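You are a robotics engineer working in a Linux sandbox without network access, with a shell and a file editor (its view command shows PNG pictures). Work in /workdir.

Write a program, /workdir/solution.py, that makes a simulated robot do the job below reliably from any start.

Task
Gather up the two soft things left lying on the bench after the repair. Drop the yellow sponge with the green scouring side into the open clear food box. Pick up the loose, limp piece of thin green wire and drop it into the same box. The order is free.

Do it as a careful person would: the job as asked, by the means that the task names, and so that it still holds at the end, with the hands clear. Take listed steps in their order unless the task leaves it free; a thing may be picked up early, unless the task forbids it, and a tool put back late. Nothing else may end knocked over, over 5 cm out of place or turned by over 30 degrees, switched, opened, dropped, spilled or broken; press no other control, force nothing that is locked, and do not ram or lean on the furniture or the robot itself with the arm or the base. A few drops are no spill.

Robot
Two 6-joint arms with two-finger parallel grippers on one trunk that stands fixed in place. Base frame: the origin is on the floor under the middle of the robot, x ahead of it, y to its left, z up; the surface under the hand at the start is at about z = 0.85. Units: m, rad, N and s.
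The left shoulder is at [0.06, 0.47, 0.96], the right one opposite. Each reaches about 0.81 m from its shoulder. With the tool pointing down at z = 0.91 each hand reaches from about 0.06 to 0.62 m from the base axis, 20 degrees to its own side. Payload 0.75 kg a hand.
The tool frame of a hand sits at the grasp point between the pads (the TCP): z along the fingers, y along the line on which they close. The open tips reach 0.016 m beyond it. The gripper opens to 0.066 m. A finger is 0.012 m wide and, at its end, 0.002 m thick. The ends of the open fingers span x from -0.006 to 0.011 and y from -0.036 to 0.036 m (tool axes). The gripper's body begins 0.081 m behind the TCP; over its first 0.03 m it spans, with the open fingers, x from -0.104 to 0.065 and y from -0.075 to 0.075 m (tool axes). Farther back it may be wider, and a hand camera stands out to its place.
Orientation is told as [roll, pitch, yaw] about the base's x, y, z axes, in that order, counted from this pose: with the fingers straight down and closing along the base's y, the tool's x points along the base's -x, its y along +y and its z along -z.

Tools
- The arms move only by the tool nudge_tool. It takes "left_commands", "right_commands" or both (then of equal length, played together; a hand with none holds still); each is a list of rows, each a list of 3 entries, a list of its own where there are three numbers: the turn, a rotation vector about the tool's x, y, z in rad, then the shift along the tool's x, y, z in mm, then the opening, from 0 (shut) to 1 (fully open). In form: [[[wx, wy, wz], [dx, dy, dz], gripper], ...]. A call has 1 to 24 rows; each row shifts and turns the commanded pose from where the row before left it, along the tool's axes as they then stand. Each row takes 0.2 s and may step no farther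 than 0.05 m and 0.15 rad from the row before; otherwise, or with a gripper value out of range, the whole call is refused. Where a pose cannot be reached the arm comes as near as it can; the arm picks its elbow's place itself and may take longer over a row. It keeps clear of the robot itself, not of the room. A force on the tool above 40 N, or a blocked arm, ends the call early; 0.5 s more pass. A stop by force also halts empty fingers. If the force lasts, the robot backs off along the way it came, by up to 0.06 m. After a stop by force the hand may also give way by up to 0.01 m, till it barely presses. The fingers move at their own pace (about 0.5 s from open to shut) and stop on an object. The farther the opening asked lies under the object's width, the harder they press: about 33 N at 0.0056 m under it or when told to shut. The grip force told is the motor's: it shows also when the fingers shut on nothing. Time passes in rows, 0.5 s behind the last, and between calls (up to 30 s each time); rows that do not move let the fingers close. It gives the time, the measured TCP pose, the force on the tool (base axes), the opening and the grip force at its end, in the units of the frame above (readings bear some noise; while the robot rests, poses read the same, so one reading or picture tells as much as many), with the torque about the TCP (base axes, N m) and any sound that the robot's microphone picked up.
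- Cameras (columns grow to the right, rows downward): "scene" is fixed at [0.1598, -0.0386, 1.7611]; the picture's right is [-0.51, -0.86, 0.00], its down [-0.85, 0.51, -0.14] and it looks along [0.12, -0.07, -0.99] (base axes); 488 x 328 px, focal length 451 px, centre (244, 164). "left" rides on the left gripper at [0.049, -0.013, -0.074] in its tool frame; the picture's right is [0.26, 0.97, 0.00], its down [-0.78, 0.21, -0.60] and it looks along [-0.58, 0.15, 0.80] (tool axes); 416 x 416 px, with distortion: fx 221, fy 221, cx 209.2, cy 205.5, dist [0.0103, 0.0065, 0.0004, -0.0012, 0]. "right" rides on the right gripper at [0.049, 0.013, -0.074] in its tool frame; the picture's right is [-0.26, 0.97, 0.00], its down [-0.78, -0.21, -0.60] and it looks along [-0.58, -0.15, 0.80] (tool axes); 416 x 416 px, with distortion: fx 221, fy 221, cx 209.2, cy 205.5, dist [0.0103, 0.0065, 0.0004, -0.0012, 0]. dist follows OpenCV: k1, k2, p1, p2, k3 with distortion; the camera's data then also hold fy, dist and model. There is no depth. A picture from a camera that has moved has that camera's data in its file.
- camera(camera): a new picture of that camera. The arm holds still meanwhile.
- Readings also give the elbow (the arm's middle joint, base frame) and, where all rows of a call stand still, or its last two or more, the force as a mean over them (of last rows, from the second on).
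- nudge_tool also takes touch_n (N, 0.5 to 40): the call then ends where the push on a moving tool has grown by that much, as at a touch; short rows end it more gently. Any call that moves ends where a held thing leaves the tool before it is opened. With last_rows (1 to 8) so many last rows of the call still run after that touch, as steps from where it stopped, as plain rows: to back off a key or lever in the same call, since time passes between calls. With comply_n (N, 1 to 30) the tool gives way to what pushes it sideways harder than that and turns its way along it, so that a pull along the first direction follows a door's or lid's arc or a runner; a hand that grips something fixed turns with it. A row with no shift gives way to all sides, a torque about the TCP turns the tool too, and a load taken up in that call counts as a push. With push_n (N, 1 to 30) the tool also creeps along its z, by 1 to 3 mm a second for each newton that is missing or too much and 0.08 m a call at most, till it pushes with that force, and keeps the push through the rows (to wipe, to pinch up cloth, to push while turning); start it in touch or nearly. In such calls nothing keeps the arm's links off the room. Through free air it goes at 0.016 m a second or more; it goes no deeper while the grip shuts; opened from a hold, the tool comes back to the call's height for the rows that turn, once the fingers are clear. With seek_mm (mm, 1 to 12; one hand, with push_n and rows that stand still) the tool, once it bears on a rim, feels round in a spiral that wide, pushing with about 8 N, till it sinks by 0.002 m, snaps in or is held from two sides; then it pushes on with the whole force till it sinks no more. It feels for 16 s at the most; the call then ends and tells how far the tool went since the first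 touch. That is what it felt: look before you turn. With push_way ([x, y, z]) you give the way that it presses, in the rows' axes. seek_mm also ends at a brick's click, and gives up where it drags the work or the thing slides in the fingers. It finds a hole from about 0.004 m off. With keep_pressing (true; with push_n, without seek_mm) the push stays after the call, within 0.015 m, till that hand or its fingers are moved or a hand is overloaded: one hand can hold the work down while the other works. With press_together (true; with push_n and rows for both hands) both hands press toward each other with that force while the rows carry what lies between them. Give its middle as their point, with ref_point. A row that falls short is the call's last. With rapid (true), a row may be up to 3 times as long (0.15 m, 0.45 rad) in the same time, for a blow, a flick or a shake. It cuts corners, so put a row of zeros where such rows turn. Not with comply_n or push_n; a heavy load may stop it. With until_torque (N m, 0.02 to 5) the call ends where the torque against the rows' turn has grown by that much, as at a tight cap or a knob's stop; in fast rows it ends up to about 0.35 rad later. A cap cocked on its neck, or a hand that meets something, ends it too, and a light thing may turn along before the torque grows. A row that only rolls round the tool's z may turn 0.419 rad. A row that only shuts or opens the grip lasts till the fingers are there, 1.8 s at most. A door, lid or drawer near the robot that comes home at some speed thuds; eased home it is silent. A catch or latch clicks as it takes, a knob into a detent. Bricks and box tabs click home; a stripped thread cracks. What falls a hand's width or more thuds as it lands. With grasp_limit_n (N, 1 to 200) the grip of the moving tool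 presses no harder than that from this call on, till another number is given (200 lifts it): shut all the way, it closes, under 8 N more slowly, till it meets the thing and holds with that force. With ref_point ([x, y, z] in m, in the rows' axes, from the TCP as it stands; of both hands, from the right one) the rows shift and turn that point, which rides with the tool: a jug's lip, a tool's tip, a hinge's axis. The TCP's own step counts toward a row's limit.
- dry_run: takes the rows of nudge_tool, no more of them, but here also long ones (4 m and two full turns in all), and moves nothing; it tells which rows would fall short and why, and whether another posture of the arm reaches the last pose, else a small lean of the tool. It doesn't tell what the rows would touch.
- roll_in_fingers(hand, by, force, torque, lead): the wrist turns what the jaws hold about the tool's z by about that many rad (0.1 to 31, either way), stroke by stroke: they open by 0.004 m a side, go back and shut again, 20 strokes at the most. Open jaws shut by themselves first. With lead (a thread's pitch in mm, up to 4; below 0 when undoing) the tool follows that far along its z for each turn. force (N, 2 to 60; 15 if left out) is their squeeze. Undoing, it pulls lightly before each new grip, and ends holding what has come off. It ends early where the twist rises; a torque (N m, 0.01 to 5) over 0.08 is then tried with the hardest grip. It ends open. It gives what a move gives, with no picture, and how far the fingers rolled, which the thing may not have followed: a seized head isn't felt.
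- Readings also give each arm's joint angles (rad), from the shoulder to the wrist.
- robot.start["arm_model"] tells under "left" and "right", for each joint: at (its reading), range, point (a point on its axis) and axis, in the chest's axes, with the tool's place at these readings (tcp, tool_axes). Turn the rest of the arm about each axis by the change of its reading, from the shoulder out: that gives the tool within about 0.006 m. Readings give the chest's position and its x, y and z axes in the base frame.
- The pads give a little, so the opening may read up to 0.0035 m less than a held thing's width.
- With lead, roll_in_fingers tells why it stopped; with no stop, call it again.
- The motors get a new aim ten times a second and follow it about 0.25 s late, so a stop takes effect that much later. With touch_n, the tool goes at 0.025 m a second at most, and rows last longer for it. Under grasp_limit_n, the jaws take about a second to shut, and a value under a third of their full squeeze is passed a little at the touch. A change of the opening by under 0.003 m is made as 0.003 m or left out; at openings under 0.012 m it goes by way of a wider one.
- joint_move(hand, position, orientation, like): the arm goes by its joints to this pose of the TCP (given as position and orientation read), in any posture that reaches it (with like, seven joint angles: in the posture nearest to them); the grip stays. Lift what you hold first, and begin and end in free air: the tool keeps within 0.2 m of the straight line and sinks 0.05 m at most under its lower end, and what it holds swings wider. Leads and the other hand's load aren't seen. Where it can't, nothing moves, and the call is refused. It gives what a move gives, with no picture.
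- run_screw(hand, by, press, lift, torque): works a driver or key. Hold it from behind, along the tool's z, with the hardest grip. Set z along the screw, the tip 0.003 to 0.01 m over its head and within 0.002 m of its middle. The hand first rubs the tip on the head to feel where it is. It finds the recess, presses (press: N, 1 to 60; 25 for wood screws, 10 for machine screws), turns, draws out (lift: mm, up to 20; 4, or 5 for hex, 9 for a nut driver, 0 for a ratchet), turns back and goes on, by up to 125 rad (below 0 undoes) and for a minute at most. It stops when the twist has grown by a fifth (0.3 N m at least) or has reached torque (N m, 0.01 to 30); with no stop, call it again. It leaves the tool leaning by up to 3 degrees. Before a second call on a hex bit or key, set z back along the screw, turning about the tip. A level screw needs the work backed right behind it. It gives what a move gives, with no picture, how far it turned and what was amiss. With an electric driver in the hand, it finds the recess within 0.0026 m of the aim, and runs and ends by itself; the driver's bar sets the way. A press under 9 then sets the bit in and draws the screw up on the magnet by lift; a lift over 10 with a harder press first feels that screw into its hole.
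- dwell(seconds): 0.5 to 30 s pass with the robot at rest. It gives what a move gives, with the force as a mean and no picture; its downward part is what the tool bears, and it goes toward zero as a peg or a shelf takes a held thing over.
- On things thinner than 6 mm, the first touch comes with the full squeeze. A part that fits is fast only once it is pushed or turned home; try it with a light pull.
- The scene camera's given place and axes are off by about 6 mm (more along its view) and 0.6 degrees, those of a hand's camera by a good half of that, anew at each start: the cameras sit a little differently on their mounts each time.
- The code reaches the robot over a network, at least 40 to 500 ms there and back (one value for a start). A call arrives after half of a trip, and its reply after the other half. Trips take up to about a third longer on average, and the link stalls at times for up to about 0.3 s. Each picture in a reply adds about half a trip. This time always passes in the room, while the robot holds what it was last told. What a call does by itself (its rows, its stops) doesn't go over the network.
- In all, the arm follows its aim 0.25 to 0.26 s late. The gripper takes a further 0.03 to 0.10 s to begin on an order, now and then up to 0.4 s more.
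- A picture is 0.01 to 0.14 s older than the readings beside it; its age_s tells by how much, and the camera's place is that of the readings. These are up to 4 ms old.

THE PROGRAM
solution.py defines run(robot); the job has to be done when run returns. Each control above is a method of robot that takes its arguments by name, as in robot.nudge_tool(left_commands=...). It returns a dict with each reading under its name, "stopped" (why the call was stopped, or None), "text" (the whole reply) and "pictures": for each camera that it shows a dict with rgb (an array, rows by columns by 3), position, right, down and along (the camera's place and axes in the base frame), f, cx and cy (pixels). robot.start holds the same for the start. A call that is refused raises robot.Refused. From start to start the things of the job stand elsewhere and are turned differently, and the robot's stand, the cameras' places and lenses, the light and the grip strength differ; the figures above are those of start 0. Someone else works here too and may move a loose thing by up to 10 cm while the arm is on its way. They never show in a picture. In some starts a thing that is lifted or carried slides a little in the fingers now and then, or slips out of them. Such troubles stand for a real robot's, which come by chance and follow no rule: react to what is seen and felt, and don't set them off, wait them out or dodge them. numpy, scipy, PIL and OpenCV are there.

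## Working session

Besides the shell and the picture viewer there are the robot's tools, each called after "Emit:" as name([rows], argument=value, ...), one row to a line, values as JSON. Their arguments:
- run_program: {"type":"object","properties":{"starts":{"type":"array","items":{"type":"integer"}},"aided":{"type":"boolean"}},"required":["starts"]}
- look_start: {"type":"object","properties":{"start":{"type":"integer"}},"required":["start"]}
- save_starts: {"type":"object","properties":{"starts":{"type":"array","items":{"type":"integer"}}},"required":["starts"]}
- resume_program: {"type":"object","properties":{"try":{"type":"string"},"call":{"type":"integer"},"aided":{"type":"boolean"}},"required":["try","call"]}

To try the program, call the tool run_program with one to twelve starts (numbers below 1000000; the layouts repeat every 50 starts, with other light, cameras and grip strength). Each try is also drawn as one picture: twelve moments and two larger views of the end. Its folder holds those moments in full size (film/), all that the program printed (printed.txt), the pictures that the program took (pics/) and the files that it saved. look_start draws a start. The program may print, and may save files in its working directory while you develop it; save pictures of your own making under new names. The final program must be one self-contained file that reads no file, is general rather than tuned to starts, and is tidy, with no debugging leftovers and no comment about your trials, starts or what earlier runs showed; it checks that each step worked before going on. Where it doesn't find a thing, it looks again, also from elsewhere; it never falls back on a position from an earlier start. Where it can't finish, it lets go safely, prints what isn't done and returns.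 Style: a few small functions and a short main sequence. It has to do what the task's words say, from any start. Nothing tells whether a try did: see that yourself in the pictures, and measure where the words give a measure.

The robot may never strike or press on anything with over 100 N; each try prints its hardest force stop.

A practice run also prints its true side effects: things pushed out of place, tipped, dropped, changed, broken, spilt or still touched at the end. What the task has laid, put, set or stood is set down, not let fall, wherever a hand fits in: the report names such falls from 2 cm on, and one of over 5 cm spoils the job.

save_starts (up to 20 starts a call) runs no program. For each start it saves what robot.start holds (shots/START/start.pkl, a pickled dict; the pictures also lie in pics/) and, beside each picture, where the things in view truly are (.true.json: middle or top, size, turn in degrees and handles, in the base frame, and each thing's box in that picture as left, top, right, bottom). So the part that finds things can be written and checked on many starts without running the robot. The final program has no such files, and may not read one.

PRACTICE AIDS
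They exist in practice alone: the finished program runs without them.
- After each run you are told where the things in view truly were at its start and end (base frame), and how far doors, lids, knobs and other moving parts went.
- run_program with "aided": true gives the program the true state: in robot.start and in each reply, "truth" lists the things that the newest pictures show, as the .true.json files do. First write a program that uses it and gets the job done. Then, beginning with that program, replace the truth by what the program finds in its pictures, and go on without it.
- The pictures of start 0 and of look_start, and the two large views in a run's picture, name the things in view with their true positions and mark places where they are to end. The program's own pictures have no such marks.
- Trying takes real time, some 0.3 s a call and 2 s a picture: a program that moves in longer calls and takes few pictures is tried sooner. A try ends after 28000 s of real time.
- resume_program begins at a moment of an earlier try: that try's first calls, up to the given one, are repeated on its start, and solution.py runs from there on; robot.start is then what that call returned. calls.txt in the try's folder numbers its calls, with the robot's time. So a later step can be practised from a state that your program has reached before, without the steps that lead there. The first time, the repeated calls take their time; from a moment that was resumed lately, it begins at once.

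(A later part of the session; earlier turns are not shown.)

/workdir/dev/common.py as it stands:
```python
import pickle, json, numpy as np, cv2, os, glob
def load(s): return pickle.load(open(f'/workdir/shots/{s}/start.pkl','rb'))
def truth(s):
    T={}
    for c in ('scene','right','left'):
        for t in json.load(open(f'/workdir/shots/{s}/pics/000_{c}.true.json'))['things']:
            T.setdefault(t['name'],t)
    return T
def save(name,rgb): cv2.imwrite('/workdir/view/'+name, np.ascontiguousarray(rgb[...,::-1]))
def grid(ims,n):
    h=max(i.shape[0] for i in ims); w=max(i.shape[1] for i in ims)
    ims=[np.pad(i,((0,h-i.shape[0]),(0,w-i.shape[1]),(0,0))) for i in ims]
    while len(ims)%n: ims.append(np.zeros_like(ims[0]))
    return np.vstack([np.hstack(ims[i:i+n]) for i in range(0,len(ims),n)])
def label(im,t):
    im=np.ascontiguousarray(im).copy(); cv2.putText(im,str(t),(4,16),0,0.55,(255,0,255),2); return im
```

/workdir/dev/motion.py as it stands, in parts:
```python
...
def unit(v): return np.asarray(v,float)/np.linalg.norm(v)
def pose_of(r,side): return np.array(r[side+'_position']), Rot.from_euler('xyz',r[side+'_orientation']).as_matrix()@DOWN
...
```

Emit:
run_program(starts=[0,2,4], aided=true)

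```text
start 0: the program ran to its end; ended at 52 s after 42 calls; force stops 0; side effects: green wire is still touched; picture: runs/004_start0/film.png
truly, at the start (base frame, m): sponge middle [0.412, -0.216, 0.866]; food box middle [0.344, -0.074, 0.88], turned -15.0 degrees; green wire middle [0.513, -0.168, 0.851]
truly, at the end (base frame, m): sponge middle [0.412, -0.216, 0.866]; food box middle [0.344, -0.074, 0.88], turned -15.0 degrees; green wire middle [0.509, -0.168, 0.929]; front left wheel middle [0.687, -0.102, 0.88], turned to -0.0 degrees (shut 0.0, open 360.0); suspension arm middle [0.714, -0.078, 0.874], turned to -0.0 degrees (shut 0.0, open 7.0); rally car chassis middle [0.803, -0.11, 0.911], turned -39.0 degrees; rally car shell middle [0.752, -0.293, 0.89], turned -27.0 degrees; steering knuckle middle [0.768, -0.003, 0.881], turned to 0.0 degrees (shut 0.0, open 16.0); front right wheel middle [0.773, 0.002, 0.88], turned to 0.0 degrees (shut 0.0, open 360.0); motor fan middle [0.828, -0.16, 0.895], turned to -0.0 degrees (shut 0.0, open 360.0); rear left wheel middle [0.826, -0.216, 0.88], turned to -0.0 degrees (shut 0.0, open 360.0); battery strap middle [0.859, -0.064, 0.881], turned to -0.0 degrees (shut 180.0, open 0.0); battery lead middle [0.866, -0.081, 0.882], turned to -0.0 degrees (shut 0.0, open 30.0); pickup wheel middle [0.839, 0.03, 0.878], turned to -0.0 degrees (shut 0.0, open 360.0); suspension arm middle [0.893, -0.142, 0.872], turned to -0.0 degrees (shut 0.0, open 7.0); pickup wheel middle [0.743, 0.156, 0.878], turned to -0.0 degrees (shut 0.0, open 360.0)
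truly, parts that move: steering wheel turns from 0 (shut) to 90 (open) degrees: 45 at the start, 45 to 45 on the way, 45 at the end; front left wheel turns from 0 (shut) to 360 (open) degrees: -0 at the start, -0 to -0 on the way, -0 at the end; suspension arm turns from 0 (shut) to 7 (open) degrees: -0 at the start, -0 to -0 on the way, -0 at the end; servo lead turns from 0 (shut) to 50 (open) degrees: -0 at the start, -0 to -0 on the way, -0 at the end; servo lead turns from 0 (shut) to 50 (open) degrees: 0 at the start, 0 to 0 on the way, 0 at the end; servo lead turns from 0 (shut) to 50 (open) degrees: -0 at the start, -0 to -0 on the way, -0 at the end; steering knuckle turns from 0 (shut) to 16 (open) degrees: 0 at the start, 0 to 0 on the way, 0 at the end; front right wheel turns from 0 (shut) to 360 (open) degrees: 0 at the start, 0 to 0 on the way, 0 at the end
cmd [ 0.344 -0.074  0.98 ] err [-0.7  2.1  3.1] [ 0.2 -0.4 -0. ] F [4.0, 5.7, 7.7] gap 0.066 0.0 None
right t 13.9 cmd [ 0.344 -0.074  0.93 ] err [0.6 2.4 6.2] [ 0.4 -0.4 -0. ] F [1.2, 3.6, 6.1] gap 0.066 0.1 None
right t 15.5 cmd [ 0.344 -0.074  0.98 ] err [ -0.9   0.2 -14.7] [-1.4  0.9 -0. ] F [-3.9, -4.8, -8.1] gap 0.066 0.1 None
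right t 19.6 cmd [ 0.412 -0.216  0.99 ] err [-1.2  1.9 -9.7] [-0.9  1.1  0. ] F [16.2, 12.9, 3.6] gap 0.066 0.0 None
right t 21.6 cmd [ 0.412 -0.216  0.94 ] err [0.1 1.  6. ] [ 0.3 -0.5  0. ] F [-3.4, -0.9, 1.8] gap 0.066 0.1 None
right t 23.7 cmd [ 0.412 -0.216  0.91 ] err [1.9 1.9 7.1] [ 0.3 -0.5  0. ] F [2.0, 1.9, 6.4] gap 0.066 0.1 None
right t 25.3 cmd [ 0.412 -0.216  0.96 ] err [ -1.1   0.  -15.3] [-1.3  1.7 -0.1] F [-1.2, -0.7, -8.7] gap 0.066 0.0 None
right t 27.6 cmd [ 0.513 -0.168  0.96 ] err [-0.8  2.4  1.5] [-0.2  0.2  0.4] F [-26.5, -17.3, -7.7] gap 0.066 0.0 None
right t 29.6 cmd [ 0.513 -0.168  0.91 ] err [1.4 2.6 8.1] [-0.  -0.3  0.3] F [4.2, 4.2, 6.7] gap 0.066 0.1 None
right t 31.4 cmd [ 0.513 -0.168  0.885] err [1.6 2.6 6.2] [ 0.1 -0.3  0.1] F [3.9, 3.7, 5.2] gap 0.02 0.0 None
right t 33.1 cmd [ 0.513 -0.168  0.882] err [0.9 2.1 6.2] [ 0.1 -0.2  0.1] F [4.8, 3.1, 5.4] gap 0.02 0.1 None
right t 34.9 cmd [ 0.513 -0.168  0.879] err [1.4 2.2 7. ] [ 0.2 -0.4  0.1] F [2.8, 4.2, 6.5] gap 0.02 0.1 None
right t 36.3 cmd [ 0.513 -0.168  0.876] err [0.8 1.8 6.3] [ 0.2 -0.3  0.1] F [-1.4, -1.7, 4.9] gap 0.02 0.1 None
right t 37.7 cmd [ 0.513 -0.168  0.873] err [1.  1.6 6.7] [ 0.2 -0.3  0.1] F [4.8, 3.3, 6.0] gap 0.02 0.1 None
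right t 39.1 cmd [ 0.513 -0.168  0.87 ] err [1.2 1.8 6.8] [ 0.3 -0.3  0.1] F [4.1, 2.5, 5.6] gap 0.02 0.1 None
right t 40.9 cmd [ 0.513 -0.168  0.867] err [1.5 2.2 7. ] [ 0.2 -0.4 -0. ] F [3.4, 4.3, 6.4] gap 0.02 0.1 None
right t 42.2 cmd [ 0.513 -0.168  0.864] err [0.8 1.2 5.8] [ 0.2 -0.2 -0. ] F [-1.9, -1.4, 4.2] gap 0.02 0.0 None
right t 43.7 cmd [ 0.513 -0.168  0.861] err [0.9 1.6 6.2] [ 0.3 -0.3 -0. ] F [4.0, 4.1, 6.9] gap 0.02 0.0 None
right t 45.1 cmd [ 0.513 -0.168  0.858] err [1.2 1.6 7.8] [ 0.2 -0.4 -0. ] F [5.6, 4.1, 10.4] gap 0.0201 0.2 None
right t 47.1 cmd [ 0.513 -0.168  0.858] err [0.6 2.1 7.6] [ 0.4 -0.3 -0. ] F [5.6, 3.1, 9.2] gap 0.0 27.3 None
right t 49.1 cmd [ 0.513 -0.168  0.888] err [ -2.8  -1.  -12.2] [-0.9  1.3  0.1] F [-11.2, -6.4, -4.7] gap 0.0 28.1 None
right t 51.0 cmd [ 0.513 -0.168  0.968] err [ -1.2   0.2 -23.1] [-1.5  2.2  0.1] F [-1.3, -1.1, -7.7] gap 0.0 28.4 None

start 2: the program ran to its end; ended at 42 s after 42 calls; force stops 0; side effects: green wire is still touched; picture: runs/004_start2/film.png
truly, at the start (base frame, m): sponge middle [0.357, -0.137, 0.866]; food box middle [0.471, 0.025, 0.88], turned 51.0 degrees; green wire middle [0.563, -0.118, 0.851]
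truly, at the end (base frame, m): sponge middle [0.357, -0.137, 0.866]; food box middle [0.471, 0.025, 0.88], turned 51.0 degrees; green wire middle [0.569, -0.12, 0.942]; front left wheel middle [0.737, -0.052, 0.88], turned to -0.0 degrees (shut 0.0, open 360.0); servo lead middle [0.77, -0.113, 0.861], turned to -0.0 degrees (shut 0.0, open 50.0); suspension arm middle [0.764, -0.029, 0.874], turned to -0.0 degrees (shut 0.0, open 7.0); servo lead middle [0.801, -0.087, 0.891], turned to -0.0 degrees (shut 0.0, open 50.0); rally car chassis middle [0.853, -0.06, 0.911], turned -39.0 degrees; rally car shell middle [0.802, -0.243, 0.89], turned -27.0 degrees; steering knuckle middle [0.818, 0.047, 0.881], turned to 0.0 degrees (shut 0.0, open 16.0); front right wheel middle [0.823, 0.052, 0.88], turned to 0.0 degrees (shut 0.0, open 360.0); motor fan middle [0.878, -0.11, 0.895], turned to -0.0 degrees (shut 0.0, open 360.0); rear left wheel middle [0.876, -0.166, 0.88], turned to -0.0 degrees (shut 0.0, open 360.0); battery pack middle [0.873, -0.035, 0.871], turned 141.0 degrees; suspension arm middle [0.902, -0.142, 0.872], turned to -0.0 degrees (shut 0.0, open 7.0); battery strap middle [0.909, -0.014, 0.881], turned to -0.0 degrees (shut 180.0, open 0.0)
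truly, parts that move: front left wheel turns from 0 (shut) to 360 (open) degrees: -0 at the start, -0 to -0 on the way, -0 at the end; suspension arm turns from 0 (shut) to 7 (open) degrees: -0 at the start, -0 to -0 on the way, -0 at the end; servo lead turns from 0 (shut) to 50 (open) degrees: -0 at the start, -0 to -0 on the way, -0 at the end; servo lead turns from 0 (shut) to 50 (open) degrees: -0 at the start, -0 to -0 on the way, -0 at the end; steering knuckle turns from 0 (shut) to 16 (open) degrees: 0 at the start, 0 to 0 on the way, 0 at the end; front right wheel turns from 0 (shut) to 360 (open) degrees: 0 at the start, 0 to 0 on the way, 0 at the end; pickup wheel turns from 0 (shut) to 360 (open) degrees: -0 at the start, -0 to -0 on the way, -0 at the end; servo lead turns from 0 (shut) to 50 (open) degrees: -0 at the start, -0 to -0 on the way, -0 at the end
] F [-20.4, -24.3, -7.4] gap 0.0659 0.1 None
right t 13.4 cmd [0.471 0.025 0.93 ] err [1.5 0.3 4.6] [ 0.2 -0.2 -0.1] F [-11.4, -16.5, -1.8] gap 0.0659 0.1 None
right t 14.5 cmd [0.471 0.025 0.98 ] err [-0.3  0.2  1.7] [ 0.  -0.1  0.1] F [-21.4, -26.8, -8.3] gap 0.0659 0.0 None
right t 16.9 cmd [ 0.357 -0.137  0.99 ] err [  2.2   4.5 -10.7] [-0.5  0.7 -0.2] F [14.0, 15.6, 1.5] gap 0.0659 0.1 None
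right t 18.4 cmd [ 0.357 -0.137  0.94 ] err [-0.6  3.3  4.2] [ 0.5 -0.2 -0.1] F [4.8, 4.8, 5.5] gap 0.0659 0.0 None
right t 19.9 cmd [ 0.357 -0.137  0.91 ] err [-0.3  3.6  7.3] [ 0.8 -0.4 -0.1] F [2.7, 3.6, 6.3] gap 0.0659 0.1 None
right t 20.9 cmd [ 0.357 -0.137  0.96 ] err [ -2.6  -0.5 -16.1] [-1.2  1.4  0. ] F [-1.9, -1.2, -8.6] gap 0.0659 0.1 None
right t 23.4 cmd [ 0.563 -0.118  0.96 ] err [-2.7  1.2  1.5] [0.3 0.3 0.4] F [-23.4, -16.6, -6.1] gap 0.0659 0.1 None
right t 24.9 cmd [ 0.563 -0.118  0.91 ] err [-2.9  1.   3.8] [0.4 0.3 0.1] F [-20.9, -15.7, -3.7] gap 0.0659 0.0 None
right t 26.2 cmd [ 0.563 -0.118  0.885] err [-3.4  1.3  0.9] [0.4 0.5 0. ] F [-27.3, -19.4, -3.4] gap 0.0205 0.0 None
right t 27.5 cmd [ 0.563 -0.118  0.882] err [-3.3  1.5  2.5] [ 0.4  0.5 -0.1] F [-15.0, -11.2, 1.4] gap 0.0205 0.0 None
right t 28.8 cmd [ 0.563 -0.118  0.879] err [-2.1  2.1  3.9] [ 0.5  0.4 -0.1] F [-13.8, -8.9, 1.1] gap 0.0205 0.1 None
right t 30.0 cmd [ 0.563 -0.118  0.876] err [-1.7  2.3  2.7] [ 0.5  0.4 -0.1] F [-17.5, -11.4, 0.0] gap 0.0205 0.0 None
right t 31.1 cmd [ 0.563 -0.118  0.873] err [-0.7  2.2  4.8] [ 0.7  0.2 -0.1] F [8.3, 5.9, 5.7] gap 0.0205 0.0 None
right t 32.3 cmd [ 0.563 -0.118  0.87 ] err [-0.6  2.5  5.9] [ 0.7  0.1 -0.1] F [7.4, 5.0, 5.0] gap 0.0205 0.0 None
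right t 33.6 cmd [ 0.563 -0.118  0.867] err [-0.2  2.5  6.8] [ 0.9 -0.  -0. ] F [6.8, 5.9, 6.8] gap 0.0205 0.0 None
right t 34.8 cmd [ 0.563 -0.118  0.864] err [0.  2.5 5.8] [ 0.8  0.  -0.1] F [8.1, 7.0, 6.0] gap 0.0205 0.0 None
right t 36.0 cmd [ 0.563 -0.118  0.861] err [0.2 2.8 7.7] [ 0.9 -0.1 -0.1] F [6.1, 4.9, 5.8] gap 0.0205 0.0 None
right t 37.1 cmd [ 0.563 -0.118  0.858] err [ 0.5  2.5 10. ] [ 0.9 -0.   0. ] F [5.1, 4.0, 10.4] gap 0.0205 0.6 None
right t 38.2 cmd [ 0.563 -0.118  0.858] err [0.  3.6 9.2] [ 0.9 -0.   0.1] F [2.8, 2.0, 8.2] gap 0.0 17.2 None
right t 39.7 cmd [ 0.563 -0.118  0.888] err [-2.8  1.4 -6.9] [-0.1  1.   0.2] F [-20.9, -15.7, -4.8] gap 0.0 17.6 None
right t 41.4 cmd [ 0.563 -0.118  0.968] err [-2.5  0.1  4.5] [0.6 0.  0.2] F [-8.8, -5.5, 0.6] gap 0.0 17.6 None

start 4: the program ran to its end; ended at 43 s after 42 calls; force stops 0; side effects: none; picture: runs/004_start4/film.png
truly, at the start (base frame, m): sponge middle [0.326, -0.251, 0.866]; food box middle [0.46, 0.059, 0.88], turned 150.0 degrees; green wire middle [0.513, -0.068, 0.851]
truly, at the end (base frame, m): sponge middle [0.326, -0.251, 0.866]; food box middle [0.46, 0.059, 0.88], turned 150.0 degrees; green wire middle [0.523, -0.07, 0.852]; front left wheel middle [0.687, -0.002, 0.88], turned to -0.0 degrees (shut 0.0, open 360.0); suspension arm middle [0.714, 0.021, 0.874], turned to -0.0 degrees (shut 0.0, open 7.0); rally car shell middle [0.752, -0.193, 0.89], turned -27.0 degrees; rally car chassis middle [0.803, -0.01, 0.911], turned -39.0 degrees; steering knuckle middle [0.768, 0.097, 0.881], turned to 0.0 degrees (shut 0.0, open 16.0); motor fan middle [0.828, -0.06, 0.895], turned to -0.0 degrees (shut 0.0, open 360.0); front right wheel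 middle [0.773, 0.102, 0.88], turned to 0.0 degrees (shut 0.0, open 360.0); rear left wheel middle [0.826, -0.116, 0.88], turned to -0.0 degrees (shut 0.0, open 360.0); battery strap middle [0.859, 0.036, 0.881], turned to -0.0 degrees (shut 180.0, open 0.0); battery lead middle [0.866, 0.019, 0.882], turned to -0.0 degrees (shut 0.0, open 30.0); pickup wheel middle [0.839, 0.13, 0.878], turned to -0.0 degrees (shut 0.0, open 360.0); suspension arm middle [0.893, -0.042, 0.872], turned to -0.0 degrees (shut 0.0, open 7.0); pickup wheel middle [0.743, 0.256, 0.878], turned to -0.0 degrees (shut 0.0, open 360.0)
truly, parts that move: steering wheel turns from 0 (shut) to 90 (open) degrees: 45 at the start, 45 to 45 on the way, 45 at the end; front left wheel turns from 0 (shut) to 360 (open) degrees: -0 at the start, -0 to -0 on the way, -0 at the end; suspension arm turns from 0 (shut) to 7 (open) degrees: -0 at the start, -0 to -0 on the way, -0 at the end; servo lead turns from 0 (shut) to 50 (open) degrees: 0 at the start, 0 to 0 on the way, 0 at the end; servo lead turns from 0 (shut) to 50 (open) degrees: -0 at the start, -0 to -0 on the way, -0 at the end; steering knuckle turns from 0 (shut) to 16 (open) degrees: 0 at the start, 0 to 0 on the way, 0 at the end; front right wheel turns from 0 (shut) to 360 (open) degrees: 0 at the start, 0 to 0 on the way, 0 at the end; pickup wheel turns from 0 (shut) to 360 (open) degrees: -0 at the start, -0 to -0 on the way, -0 at the end
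7  6. ] [0.3 0.  0.2] F [-10.5, -13.0, -1.7] gap 0.066 0.1 None
right t 13.5 cmd [0.46  0.059 0.93 ] err [-1.7  0.5  4.3] [0.2 0.1 0.2] F [-18.2, -23.0, -3.1] gap 0.066 0.0 None
right t 14.8 cmd [0.46  0.059 0.98 ] err [-1.8  0.2  3.5] [0.1 0.2 0.3] F [-18.1, -23.0, -6.0] gap 0.066 0.0 None
right t 18.2 cmd [ 0.326  -0.2512  0.99  ] err [-0.1  3.6 -5.3] [-0.2  0.7  0.2] F [10.1, 9.1, -1.5] gap 0.066 0.2 None
right t 19.6 cmd [ 0.326  -0.2512  0.94  ] err [-1.2  1.1  5. ] [ 0.8 -0.5  0. ] F [0.0, 0.7, 5.9] gap 0.066 0.1 None
right t 21.1 cmd [ 0.326  -0.2512  0.91  ] err [0.5 2.6 6. ] [ 1.  -0.5  0. ] F [0.6, 0.2, 7.1] gap 0.066 0.1 None
right t 22.2 cmd [ 0.326  -0.2512  0.96  ] err [-2.3  0.4 -9.1] [-0.5  1.2  0.1] F [1.8, 0.3, -7.9] gap 0.066 0.2 None
right t 25.0 cmd [ 0.513 -0.068  0.96 ] err [-1.7  1.8  2.4] [0.3 0.1 0.1] F [-20.6, -19.0, -5.8] gap 0.066 0.2 None
right t 26.4 cmd [ 0.513 -0.068  0.91 ] err [-0.5  1.9  4.7] [0.6 0.  0.1] F [-16.4, -14.8, -1.7] gap 0.066 0.1 None
right t 27.7 cmd [ 0.513 -0.068  0.885] err [-0.6  1.4  7.9] [ 0.6 -0.2  0.1] F [2.5, 1.1, 5.5] gap 0.0206 0.1 None
right t 29.0 cmd [ 0.513 -0.068  0.882] err [-1.   0.9  7.2] [ 0.6 -0.2  0.1] F [2.1, 2.3, 5.4] gap 0.0206 0.1 None
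right t 30.3 cmd [ 0.513 -0.068  0.879] err [-0.9  1.2  5.4] [ 0.5 -0.   0.1] F [-6.3, -6.0, 2.6] gap 0.0206 0.1 None
right t 31.4 cmd [ 0.513 -0.068  0.876] err [-0.3  1.6  5.8] [ 0.6 -0.   0.1] F [-2.2, -2.6, 3.6] gap 0.0206 0.1 None
right t 32.6 cmd [ 0.513 -0.068  0.873] err [0.2 2.3 5.8] [ 0.6 -0.2  0.1] F [2.1, 2.4, 5.0] gap 0.0206 0.1 None
right t 33.8 cmd [ 0.513 -0.068  0.87 ] err [0.2 2.3 5.3] [ 0.4 -0.   0.1] F [-3.2, -2.4, 4.1] gap 0.0206 0.1 None
right t 35.0 cmd [ 0.513 -0.068  0.867] err [-0.3  1.8  4.5] [0.4 0.  0.1] F [5.1, 3.0, 4.3] gap 0.0206 0.0 None
right t 36.2 cmd [ 0.513 -0.068  0.864] err [0.  2.1 5.9] [ 0.5 -0.1  0.1] F [5.1, 4.6, 7.4] gap 0.0206 0.7 None
right t 37.4 cmd [ 0.513 -0.068  0.861] err [0.5 2.6 8.4] [ 0.7 -0.2  0.1] F [6.6, 4.5, 10.8] gap 0.0206 0.6 None
right t 38.5 cmd [ 0.513 -0.068  0.858] err [ 0.7  2.7 11. ] [ 0.7 -0.4  0. ] F [12.7, 11.6, 15.2] gap 0.0208 0.2 None
right t 39.6 cmd [ 0.513 -0.068  0.858] err [-0.9  5.5 11.1] [ 1.2 -0.2  0.2] F [-2.2, -0.2, 9.6] gap 0.0 19.0 None
right t 41.1 cmd [ 0.513 -0.068  0.888] err [-2.3  1.2 -5.9] [0.1 0.9 0.1] F [-15.1, -12.9, -3.2] gap 0.0 19.1 None
right t 42.6 cmd [ 0.513 -0.068  0.968] err [-2.7  0.4  0.3] [0.5 0.4 0.2] F [-11.4, -9.3, -0.6] gap 0.0 18.9 None
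```

```bash
cd /workdir; ls runs
```

```text
003_start0
004_start0
004_start2
004_start4
```

```bash
cd /workdir/dev; python3 -c "
from common import *
for s in (0,4):
    log=pickle.load(open(f'../runs/004_start{s}/log.pkl','rb'))
    save(f'l{s}.png',grid([label(p['rgb'],t) for t,c,p,r,T in log if c=='right' and t not in ('down0','down4')],4))
"
```

```text
(no output)
```

View /workdir/view/l0.png

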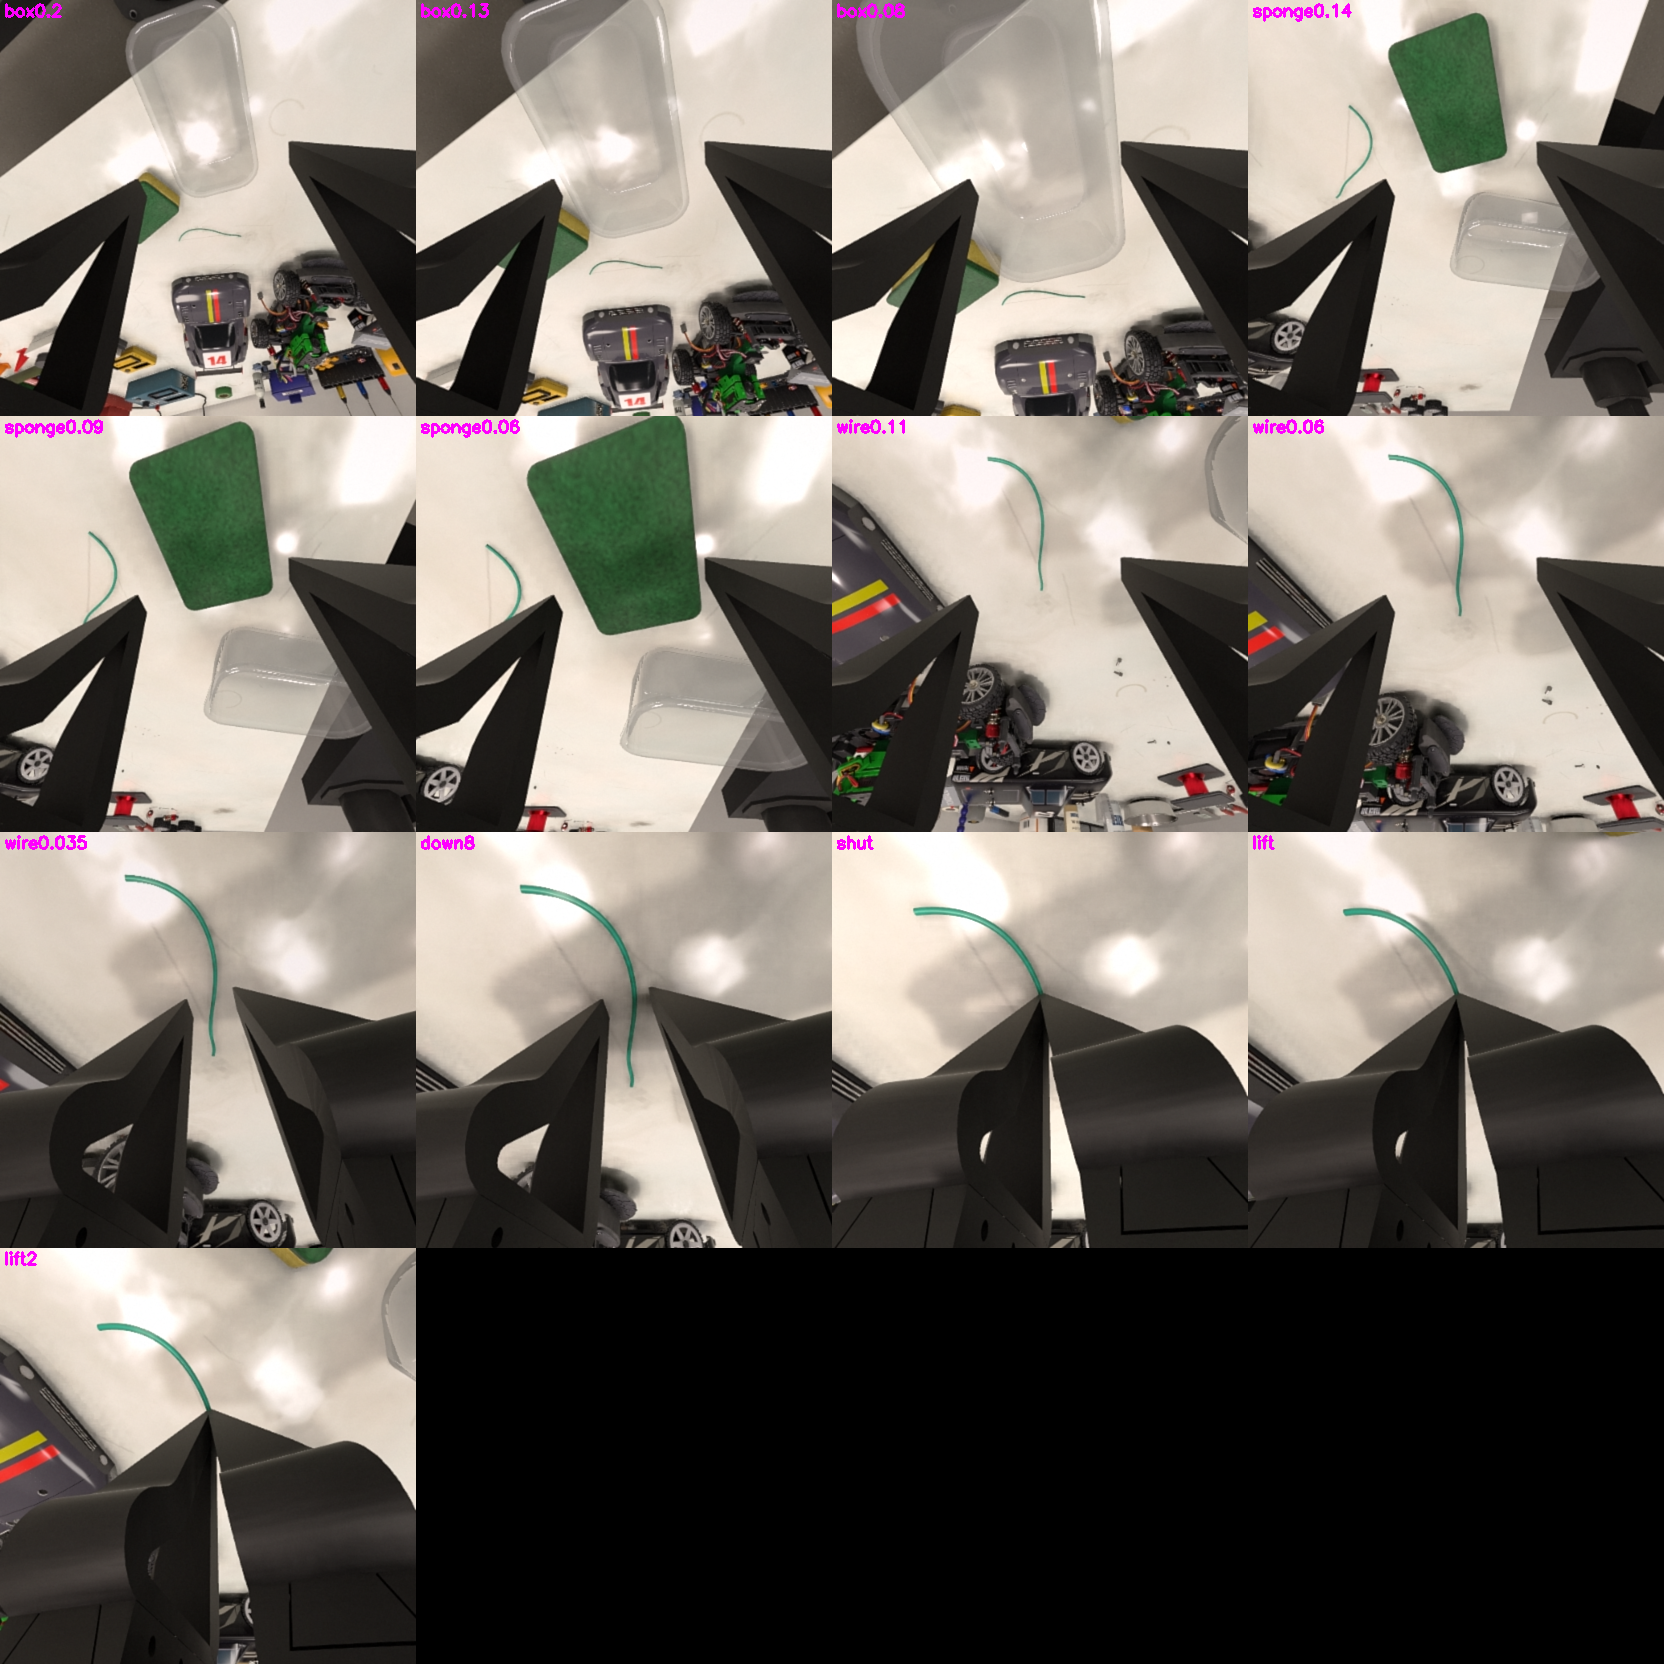

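View /workdir/view/l4.png

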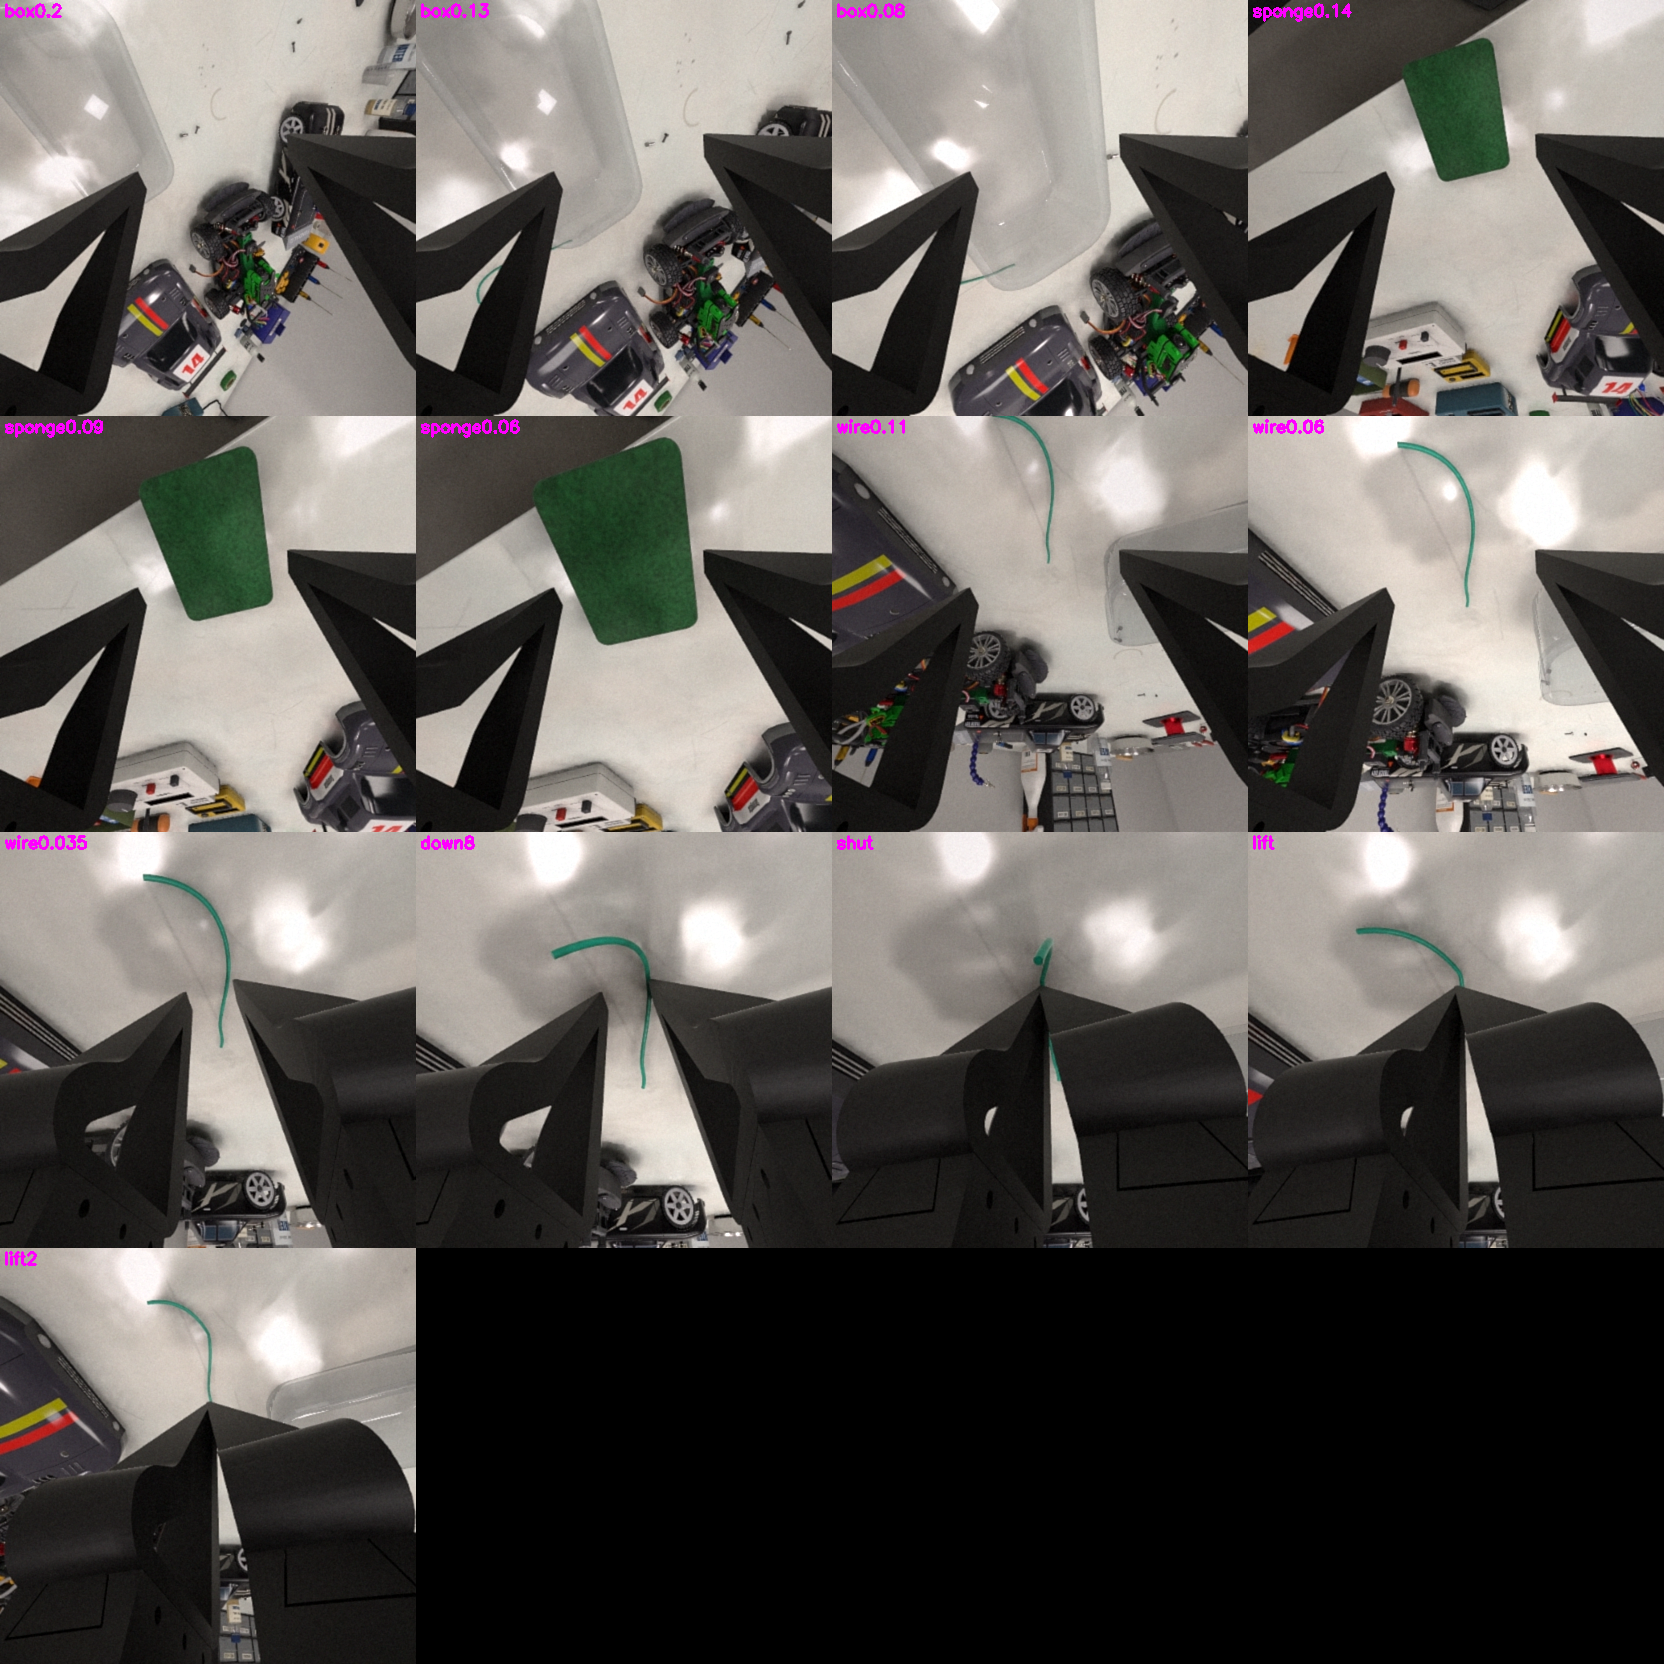

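```bash
cd /workdir/dev; cat > geo.py <<'E'
import numpy as np, cv2
from scipy.spatial.transform import Rotation as Rot
from scipy.optimize import least_squares
class Cam:
    def __init__(s,p):
        s.rgb=p['rgb']; s.o=np.array(p['position'],float); s.A=np.array([p['right'],p['down'],p['along']],float)
        s.K=np.array([[p['f'],0,p['cx']],[0,p.get('fy',p['f']),p['cy']],[0,0,1.]]); s.d=np.array(p.get('dist',np.zeros(5)),float)
    def px(s,P):
        c=(np.asarray(P,float).reshape(-1,3)-s.o)@s.A.T
        return cv2.projectPoints(c,np.zeros(3),np.zeros(3),s.K,s.d)[0].reshape(np.shape(P)[:-1]+(2,))-0.5
    def ray(s,uv):
        n=cv2.undistortPoints(np.asarray(uv,float).reshape(-1,1,2)+0.5,s.K,s.d).reshape(-1,2)
        return np.c_[n,np.ones(len(n))]@s.A
    def plane(s,uv,z):
        r=s.ray(uv); return s.o+r*((z-s.o[2])/r[:,2])[:,None]
def sdf(q,hx,hy,r):
    a=np.abs(q)-[hx-r,hy-r]
    return np.linalg.norm(np.maximum(a,0),axis=-1)+np.minimum(a.max(-1),0)-r
def rot2(a): return np.array([[np.cos(a),-np.sin(a)],[np.sin(a),np.cos(a)]])
E
cat > e1.py <<'E'
from common import *; from geo import *; from motion import *
for s in (0,2,4):
    log=pickle.load(open(f'../runs/004_start{s}/log.pkl','rb'))
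    c=np.array(truth(s)['sponge']['corners'])[:,:2]; e=max([c[1]-c[0],c[2]-c[1]],key=np.linalg.norm); sa=np.arctan2(e[1],e[0]); sp=c.mean(0)
    for t,cn,p,r,T in log:
        if not t.startswith('sponge'): continue
        cam=Cam(p); f=cam.rgb.astype(float); g=(f[...,1]-(f[...,0]+f[...,2])/2)/(f.sum(-1)/3+10)
        m=cv2.morphologyEx((g>0.3).astype(np.uint8),cv2.MORPH_OPEN,np.ones((7,7)))
        C=max(cv2.findContours(m,cv2.RETR_EXTERNAL,cv2.CHAIN_APPROX_NONE)[0],key=cv2.contourArea)[:,0]
        C=C[C[:,1]>1]
        ray=cam.ray(C); tcp,R=pose_of(r,'right')
        def res(x):
            Q=Rot.from_rotvec(x[:3]).as_matrix(); o=tcp+x[3:6]+Q@(cam.o-tcp); rr=ray@Q.T
            P=o+rr*((0.882-o[2])/rr[:,2])[:,None]
            return sdf((P[:,:2]-sp)@rot2(sa),0.045,x[6],x[7])*1000
        o=least_squares(res,[0,0,0,0,0,0,0.03,0.007],loss='soft_l1',f_scale=0.5,x_scale=[1,1,1,.1,.1,.1,.1,.1])
        print(s,t,np.round(np.degrees(o.x[:3]),1),np.round(o.x[3:]*1000,1),round(np.std(o.fun),2),'cam in tool',np.round(R.T@(cam.o-tcp)*1000,1))
E
python3 e1.py
```

```text
0 sponge0.14 [ 3.5 -2.5 -1.3] [-2.4  4.8 -6.3 30.3  7.3] 0.23 cam in tool [ 48.1  12.6 -74.4]
0 sponge0.09 [ 3.4 -1.5 -1.5] [-0.4  5.9 -5.8 30.3  7. ] 0.21 cam in tool [ 48.1  12.5 -74. ]
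0 sponge0.06 [ 3.2 -1.5 -1.6] [-0.1  6.6 -5.  30.3  6.9] 0.21 cam in tool [ 48.1  12.9 -74.6]
2 sponge0.14 [ 1.5 -1.2  0.8] [ -3.5   7.3 -12.4  30.4   7.8] 0.23 cam in tool [ 48.2  12.4 -74.6]
2 sponge0.09 [ 1.7 -0.4  0.6] [ -1.7   7.3 -11.5  30.3   7.6] 0.39 cam in tool [ 48.3  12.8 -74.3]
2 sponge0.06 [ 1.7 -0.9  0.6] [ -2.2   7.6 -10.2  30.4   7.5] 0.31 cam in tool [ 48.2  12.7 -74. ]
4 sponge0.14 [-1.1 -0.7 -0.6] [-0.6 -4.7 -6.  29.9  6.5] 0.24 cam in tool [ 48.4  12.2 -74.5]
4 sponge0.09 [-1.1  0.6 -0.7] [ 2.7 -5.6 -4.4 30.2  6.9] 0.19 cam in tool [ 48.6  12.5 -74.4]
4 sponge0.06 [-0.9  0.8 -0.7] [ 3.4 -6.5 -3.6 30.2  7. ] 0.17 cam in tool [ 48.5  12.6 -74.2]
```

```bash
cd /workdir/dev; python3 -c "
from common import *
def enh(im,lo=120,hi=250): return np.clip((im.astype(float)-lo)/(hi-lo)*255,0,255).astype(np.uint8)
log=pickle.load(open(f'../runs/004_start0/log.pkl','rb'));D={t:p for t,c,p,r,T in log}
log=pickle.load(open(f'../runs/004_start2/log.pkl','rb'));E={t:p for t,c,p,r,T in log}
up=lambda im,k: cv2.resize(im,None,fx=k,fy=k,interpolation=cv2.INTER_CUBIC)
a=up(enh(D['box0.13']['rgb'][0:250,60:310],90,240),2); b=up(enh(E['box0.2']['rgb'][0:250,60:310]),2); c=up(enh(D['sponge0.06']['rgb'][200:400,190:390],90,240),2.5)
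s=[up(enh(load(k)['pictures']['scene']['rgb'][y:y+125,x:x+125],130,255),4) for k,y,x in ((2,190,205),(3,160,240),(16,95,228))]
save('a.png',grid([a,b,c]+s,3))
"
```

```text
(no output)
```

View /workdir/view/a.png

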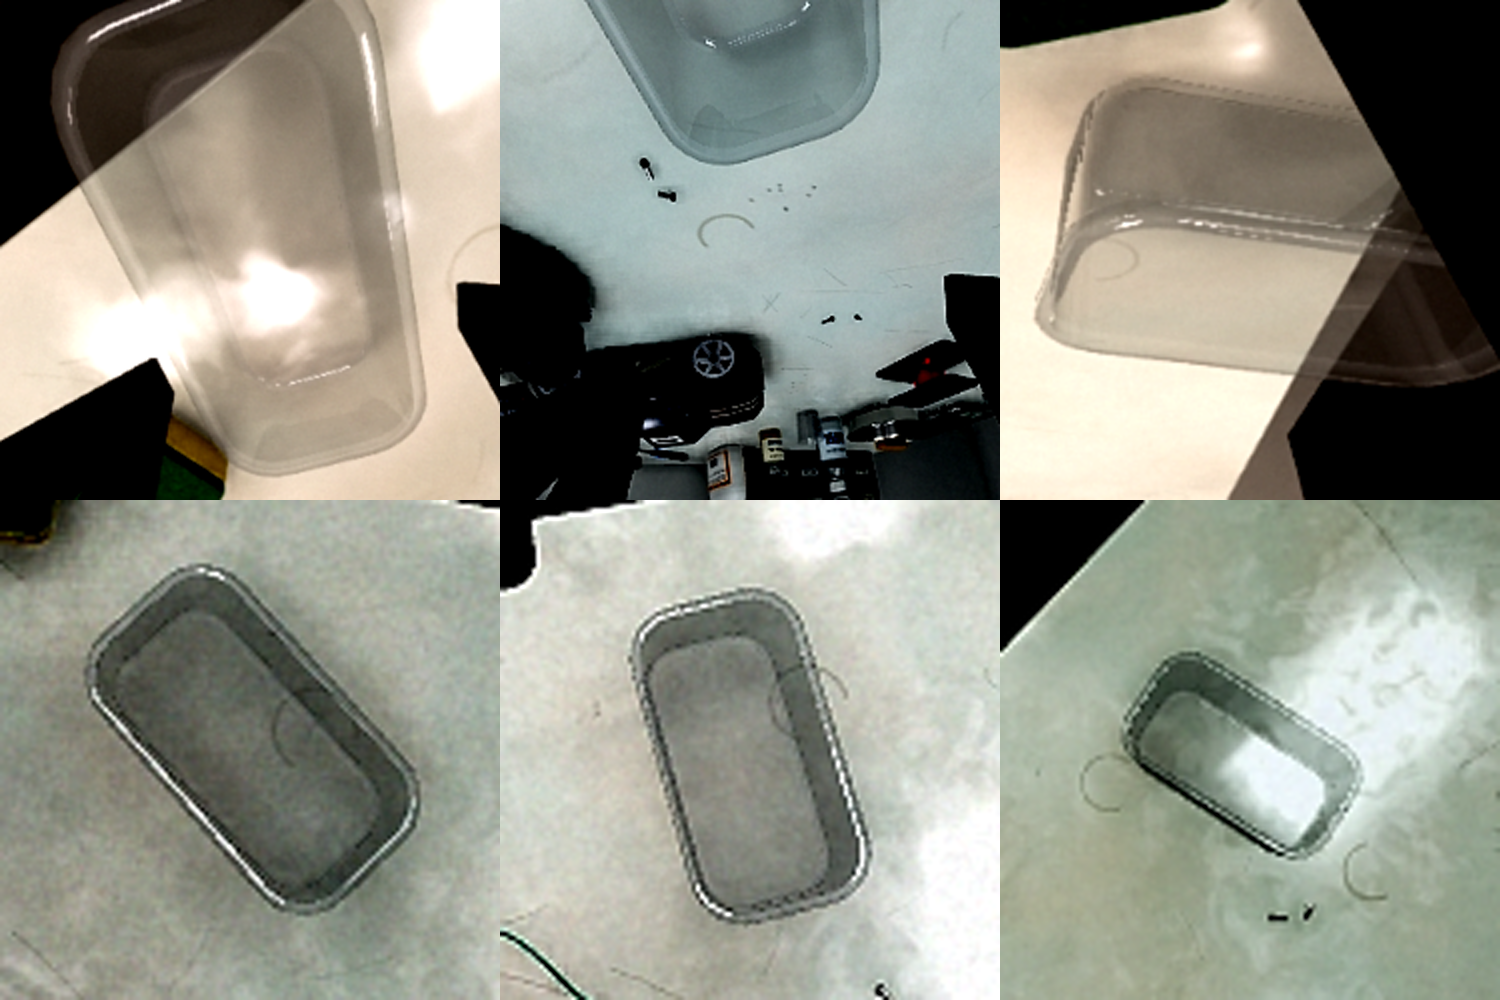

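```bash
cd /workdir/dev; cat > e2.py <<'E'
from common import *; from geo import *; from motion import *
out={'left':[],'right':[]}; crops=[]
for side in ('right','left'):
  for s in range(35):
    d=load(s); cam=Cam(d['pictures'][side]); tcp,R=pose_of(d,side)
    g=cam.rgb.astype(np.float32).max(-1); row=[]
    for sg in (-1,1):
        P=np.array([[0.005,sg*0.033,0.016],[0.015,sg*0.013,0.016]]); uv=cam.px(tcp+P@R.T); dirn=unit(uv[1]-uv[0])
        u,v=np.round(uv[0]).astype(int); w=cv2.resize(g[v-20:v+20,u-20:u+20],None,fx=4,fy=4,interpolation=cv2.INTER_CUBIC)
        lo,hi=np.percentile(w,5),np.percentile(w,70)
        ys,xs=np.nonzero(w<(lo+hi)/2); q=(np.c_[xs,ys]+0.5)/4-0.5+[u-20,v-20]
        a=q[np.argmax(q@dirn)]
        r=cam.ray(a)[0]@R; o=(cam.o-tcp)@R; row+=list((o+r*(0.016-o[2])/r[2])[:2]*1000)+[lo,hi]
        if s<8:
            c=cv2.resize(cam.rgb[v-20:v+20,u-20:u+20],None,fx=4,fy=4); cv2.circle(c,tuple(((a-[u-20,v-20]+.5)*4).astype(int).tolist()),3,(255,0,0),-1); crops.append(c)
    out[side].append(row)
  o=np.array(out[side]); print(side,np.round(np.median(o,0),1)); print(np.round(np.percentile(o,[10,90],axis=0),1)); print('sep',np.round(o[:,5]-o[:,1],1))
save('a.png',grid(crops,8))
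E
python3 e2.py
```

```text
right [  8.9 -30.8  36.5 227.1   8.6  33.3  49.6 225.5]
[[  5.6 -33.4  30.8 110.4   5.3  29.7  35.5 176.5]
 [ 13.2 -22.7  42.7 253.4  11.1  37.1  60.5 246.1]]
sep [57.9 60.4 54.6 58.6 66.5 58.3 64.9 69.7 66.5 65.4 66.9 63.8 65.8 63.2
 65.7 58.8 66.3 70.5 62.  62.4 67.  62.6 55.  57.1 64.7 69.9 48.2 50.1
 58.  61.5 65.5 69.1 64.3 62.8 63.5]
left [  8.1 -33.   46.9 229.    8.   32.8  37.7 219.5]
[[  4.3 -36.2  35.8 186.1   4.5  29.7  31.8 192.9]
 [ 11.5 -30.   55.4 254.   12.3  36.1  44.8 244.6]]
sep [62.4 68.3 66.8 72.3 71.2 64.3 66.7 66.6 65.3 67.3 64.9 65.5 67.9 65.8
 67.6 68.9 66.6 65.8 66.9 65.  63.3 68.6 64.5 64.1 60.4 68.7 64.5 65.8
 66.2 64.4 50.8 67.9 65.4 64.2 73.4]
```

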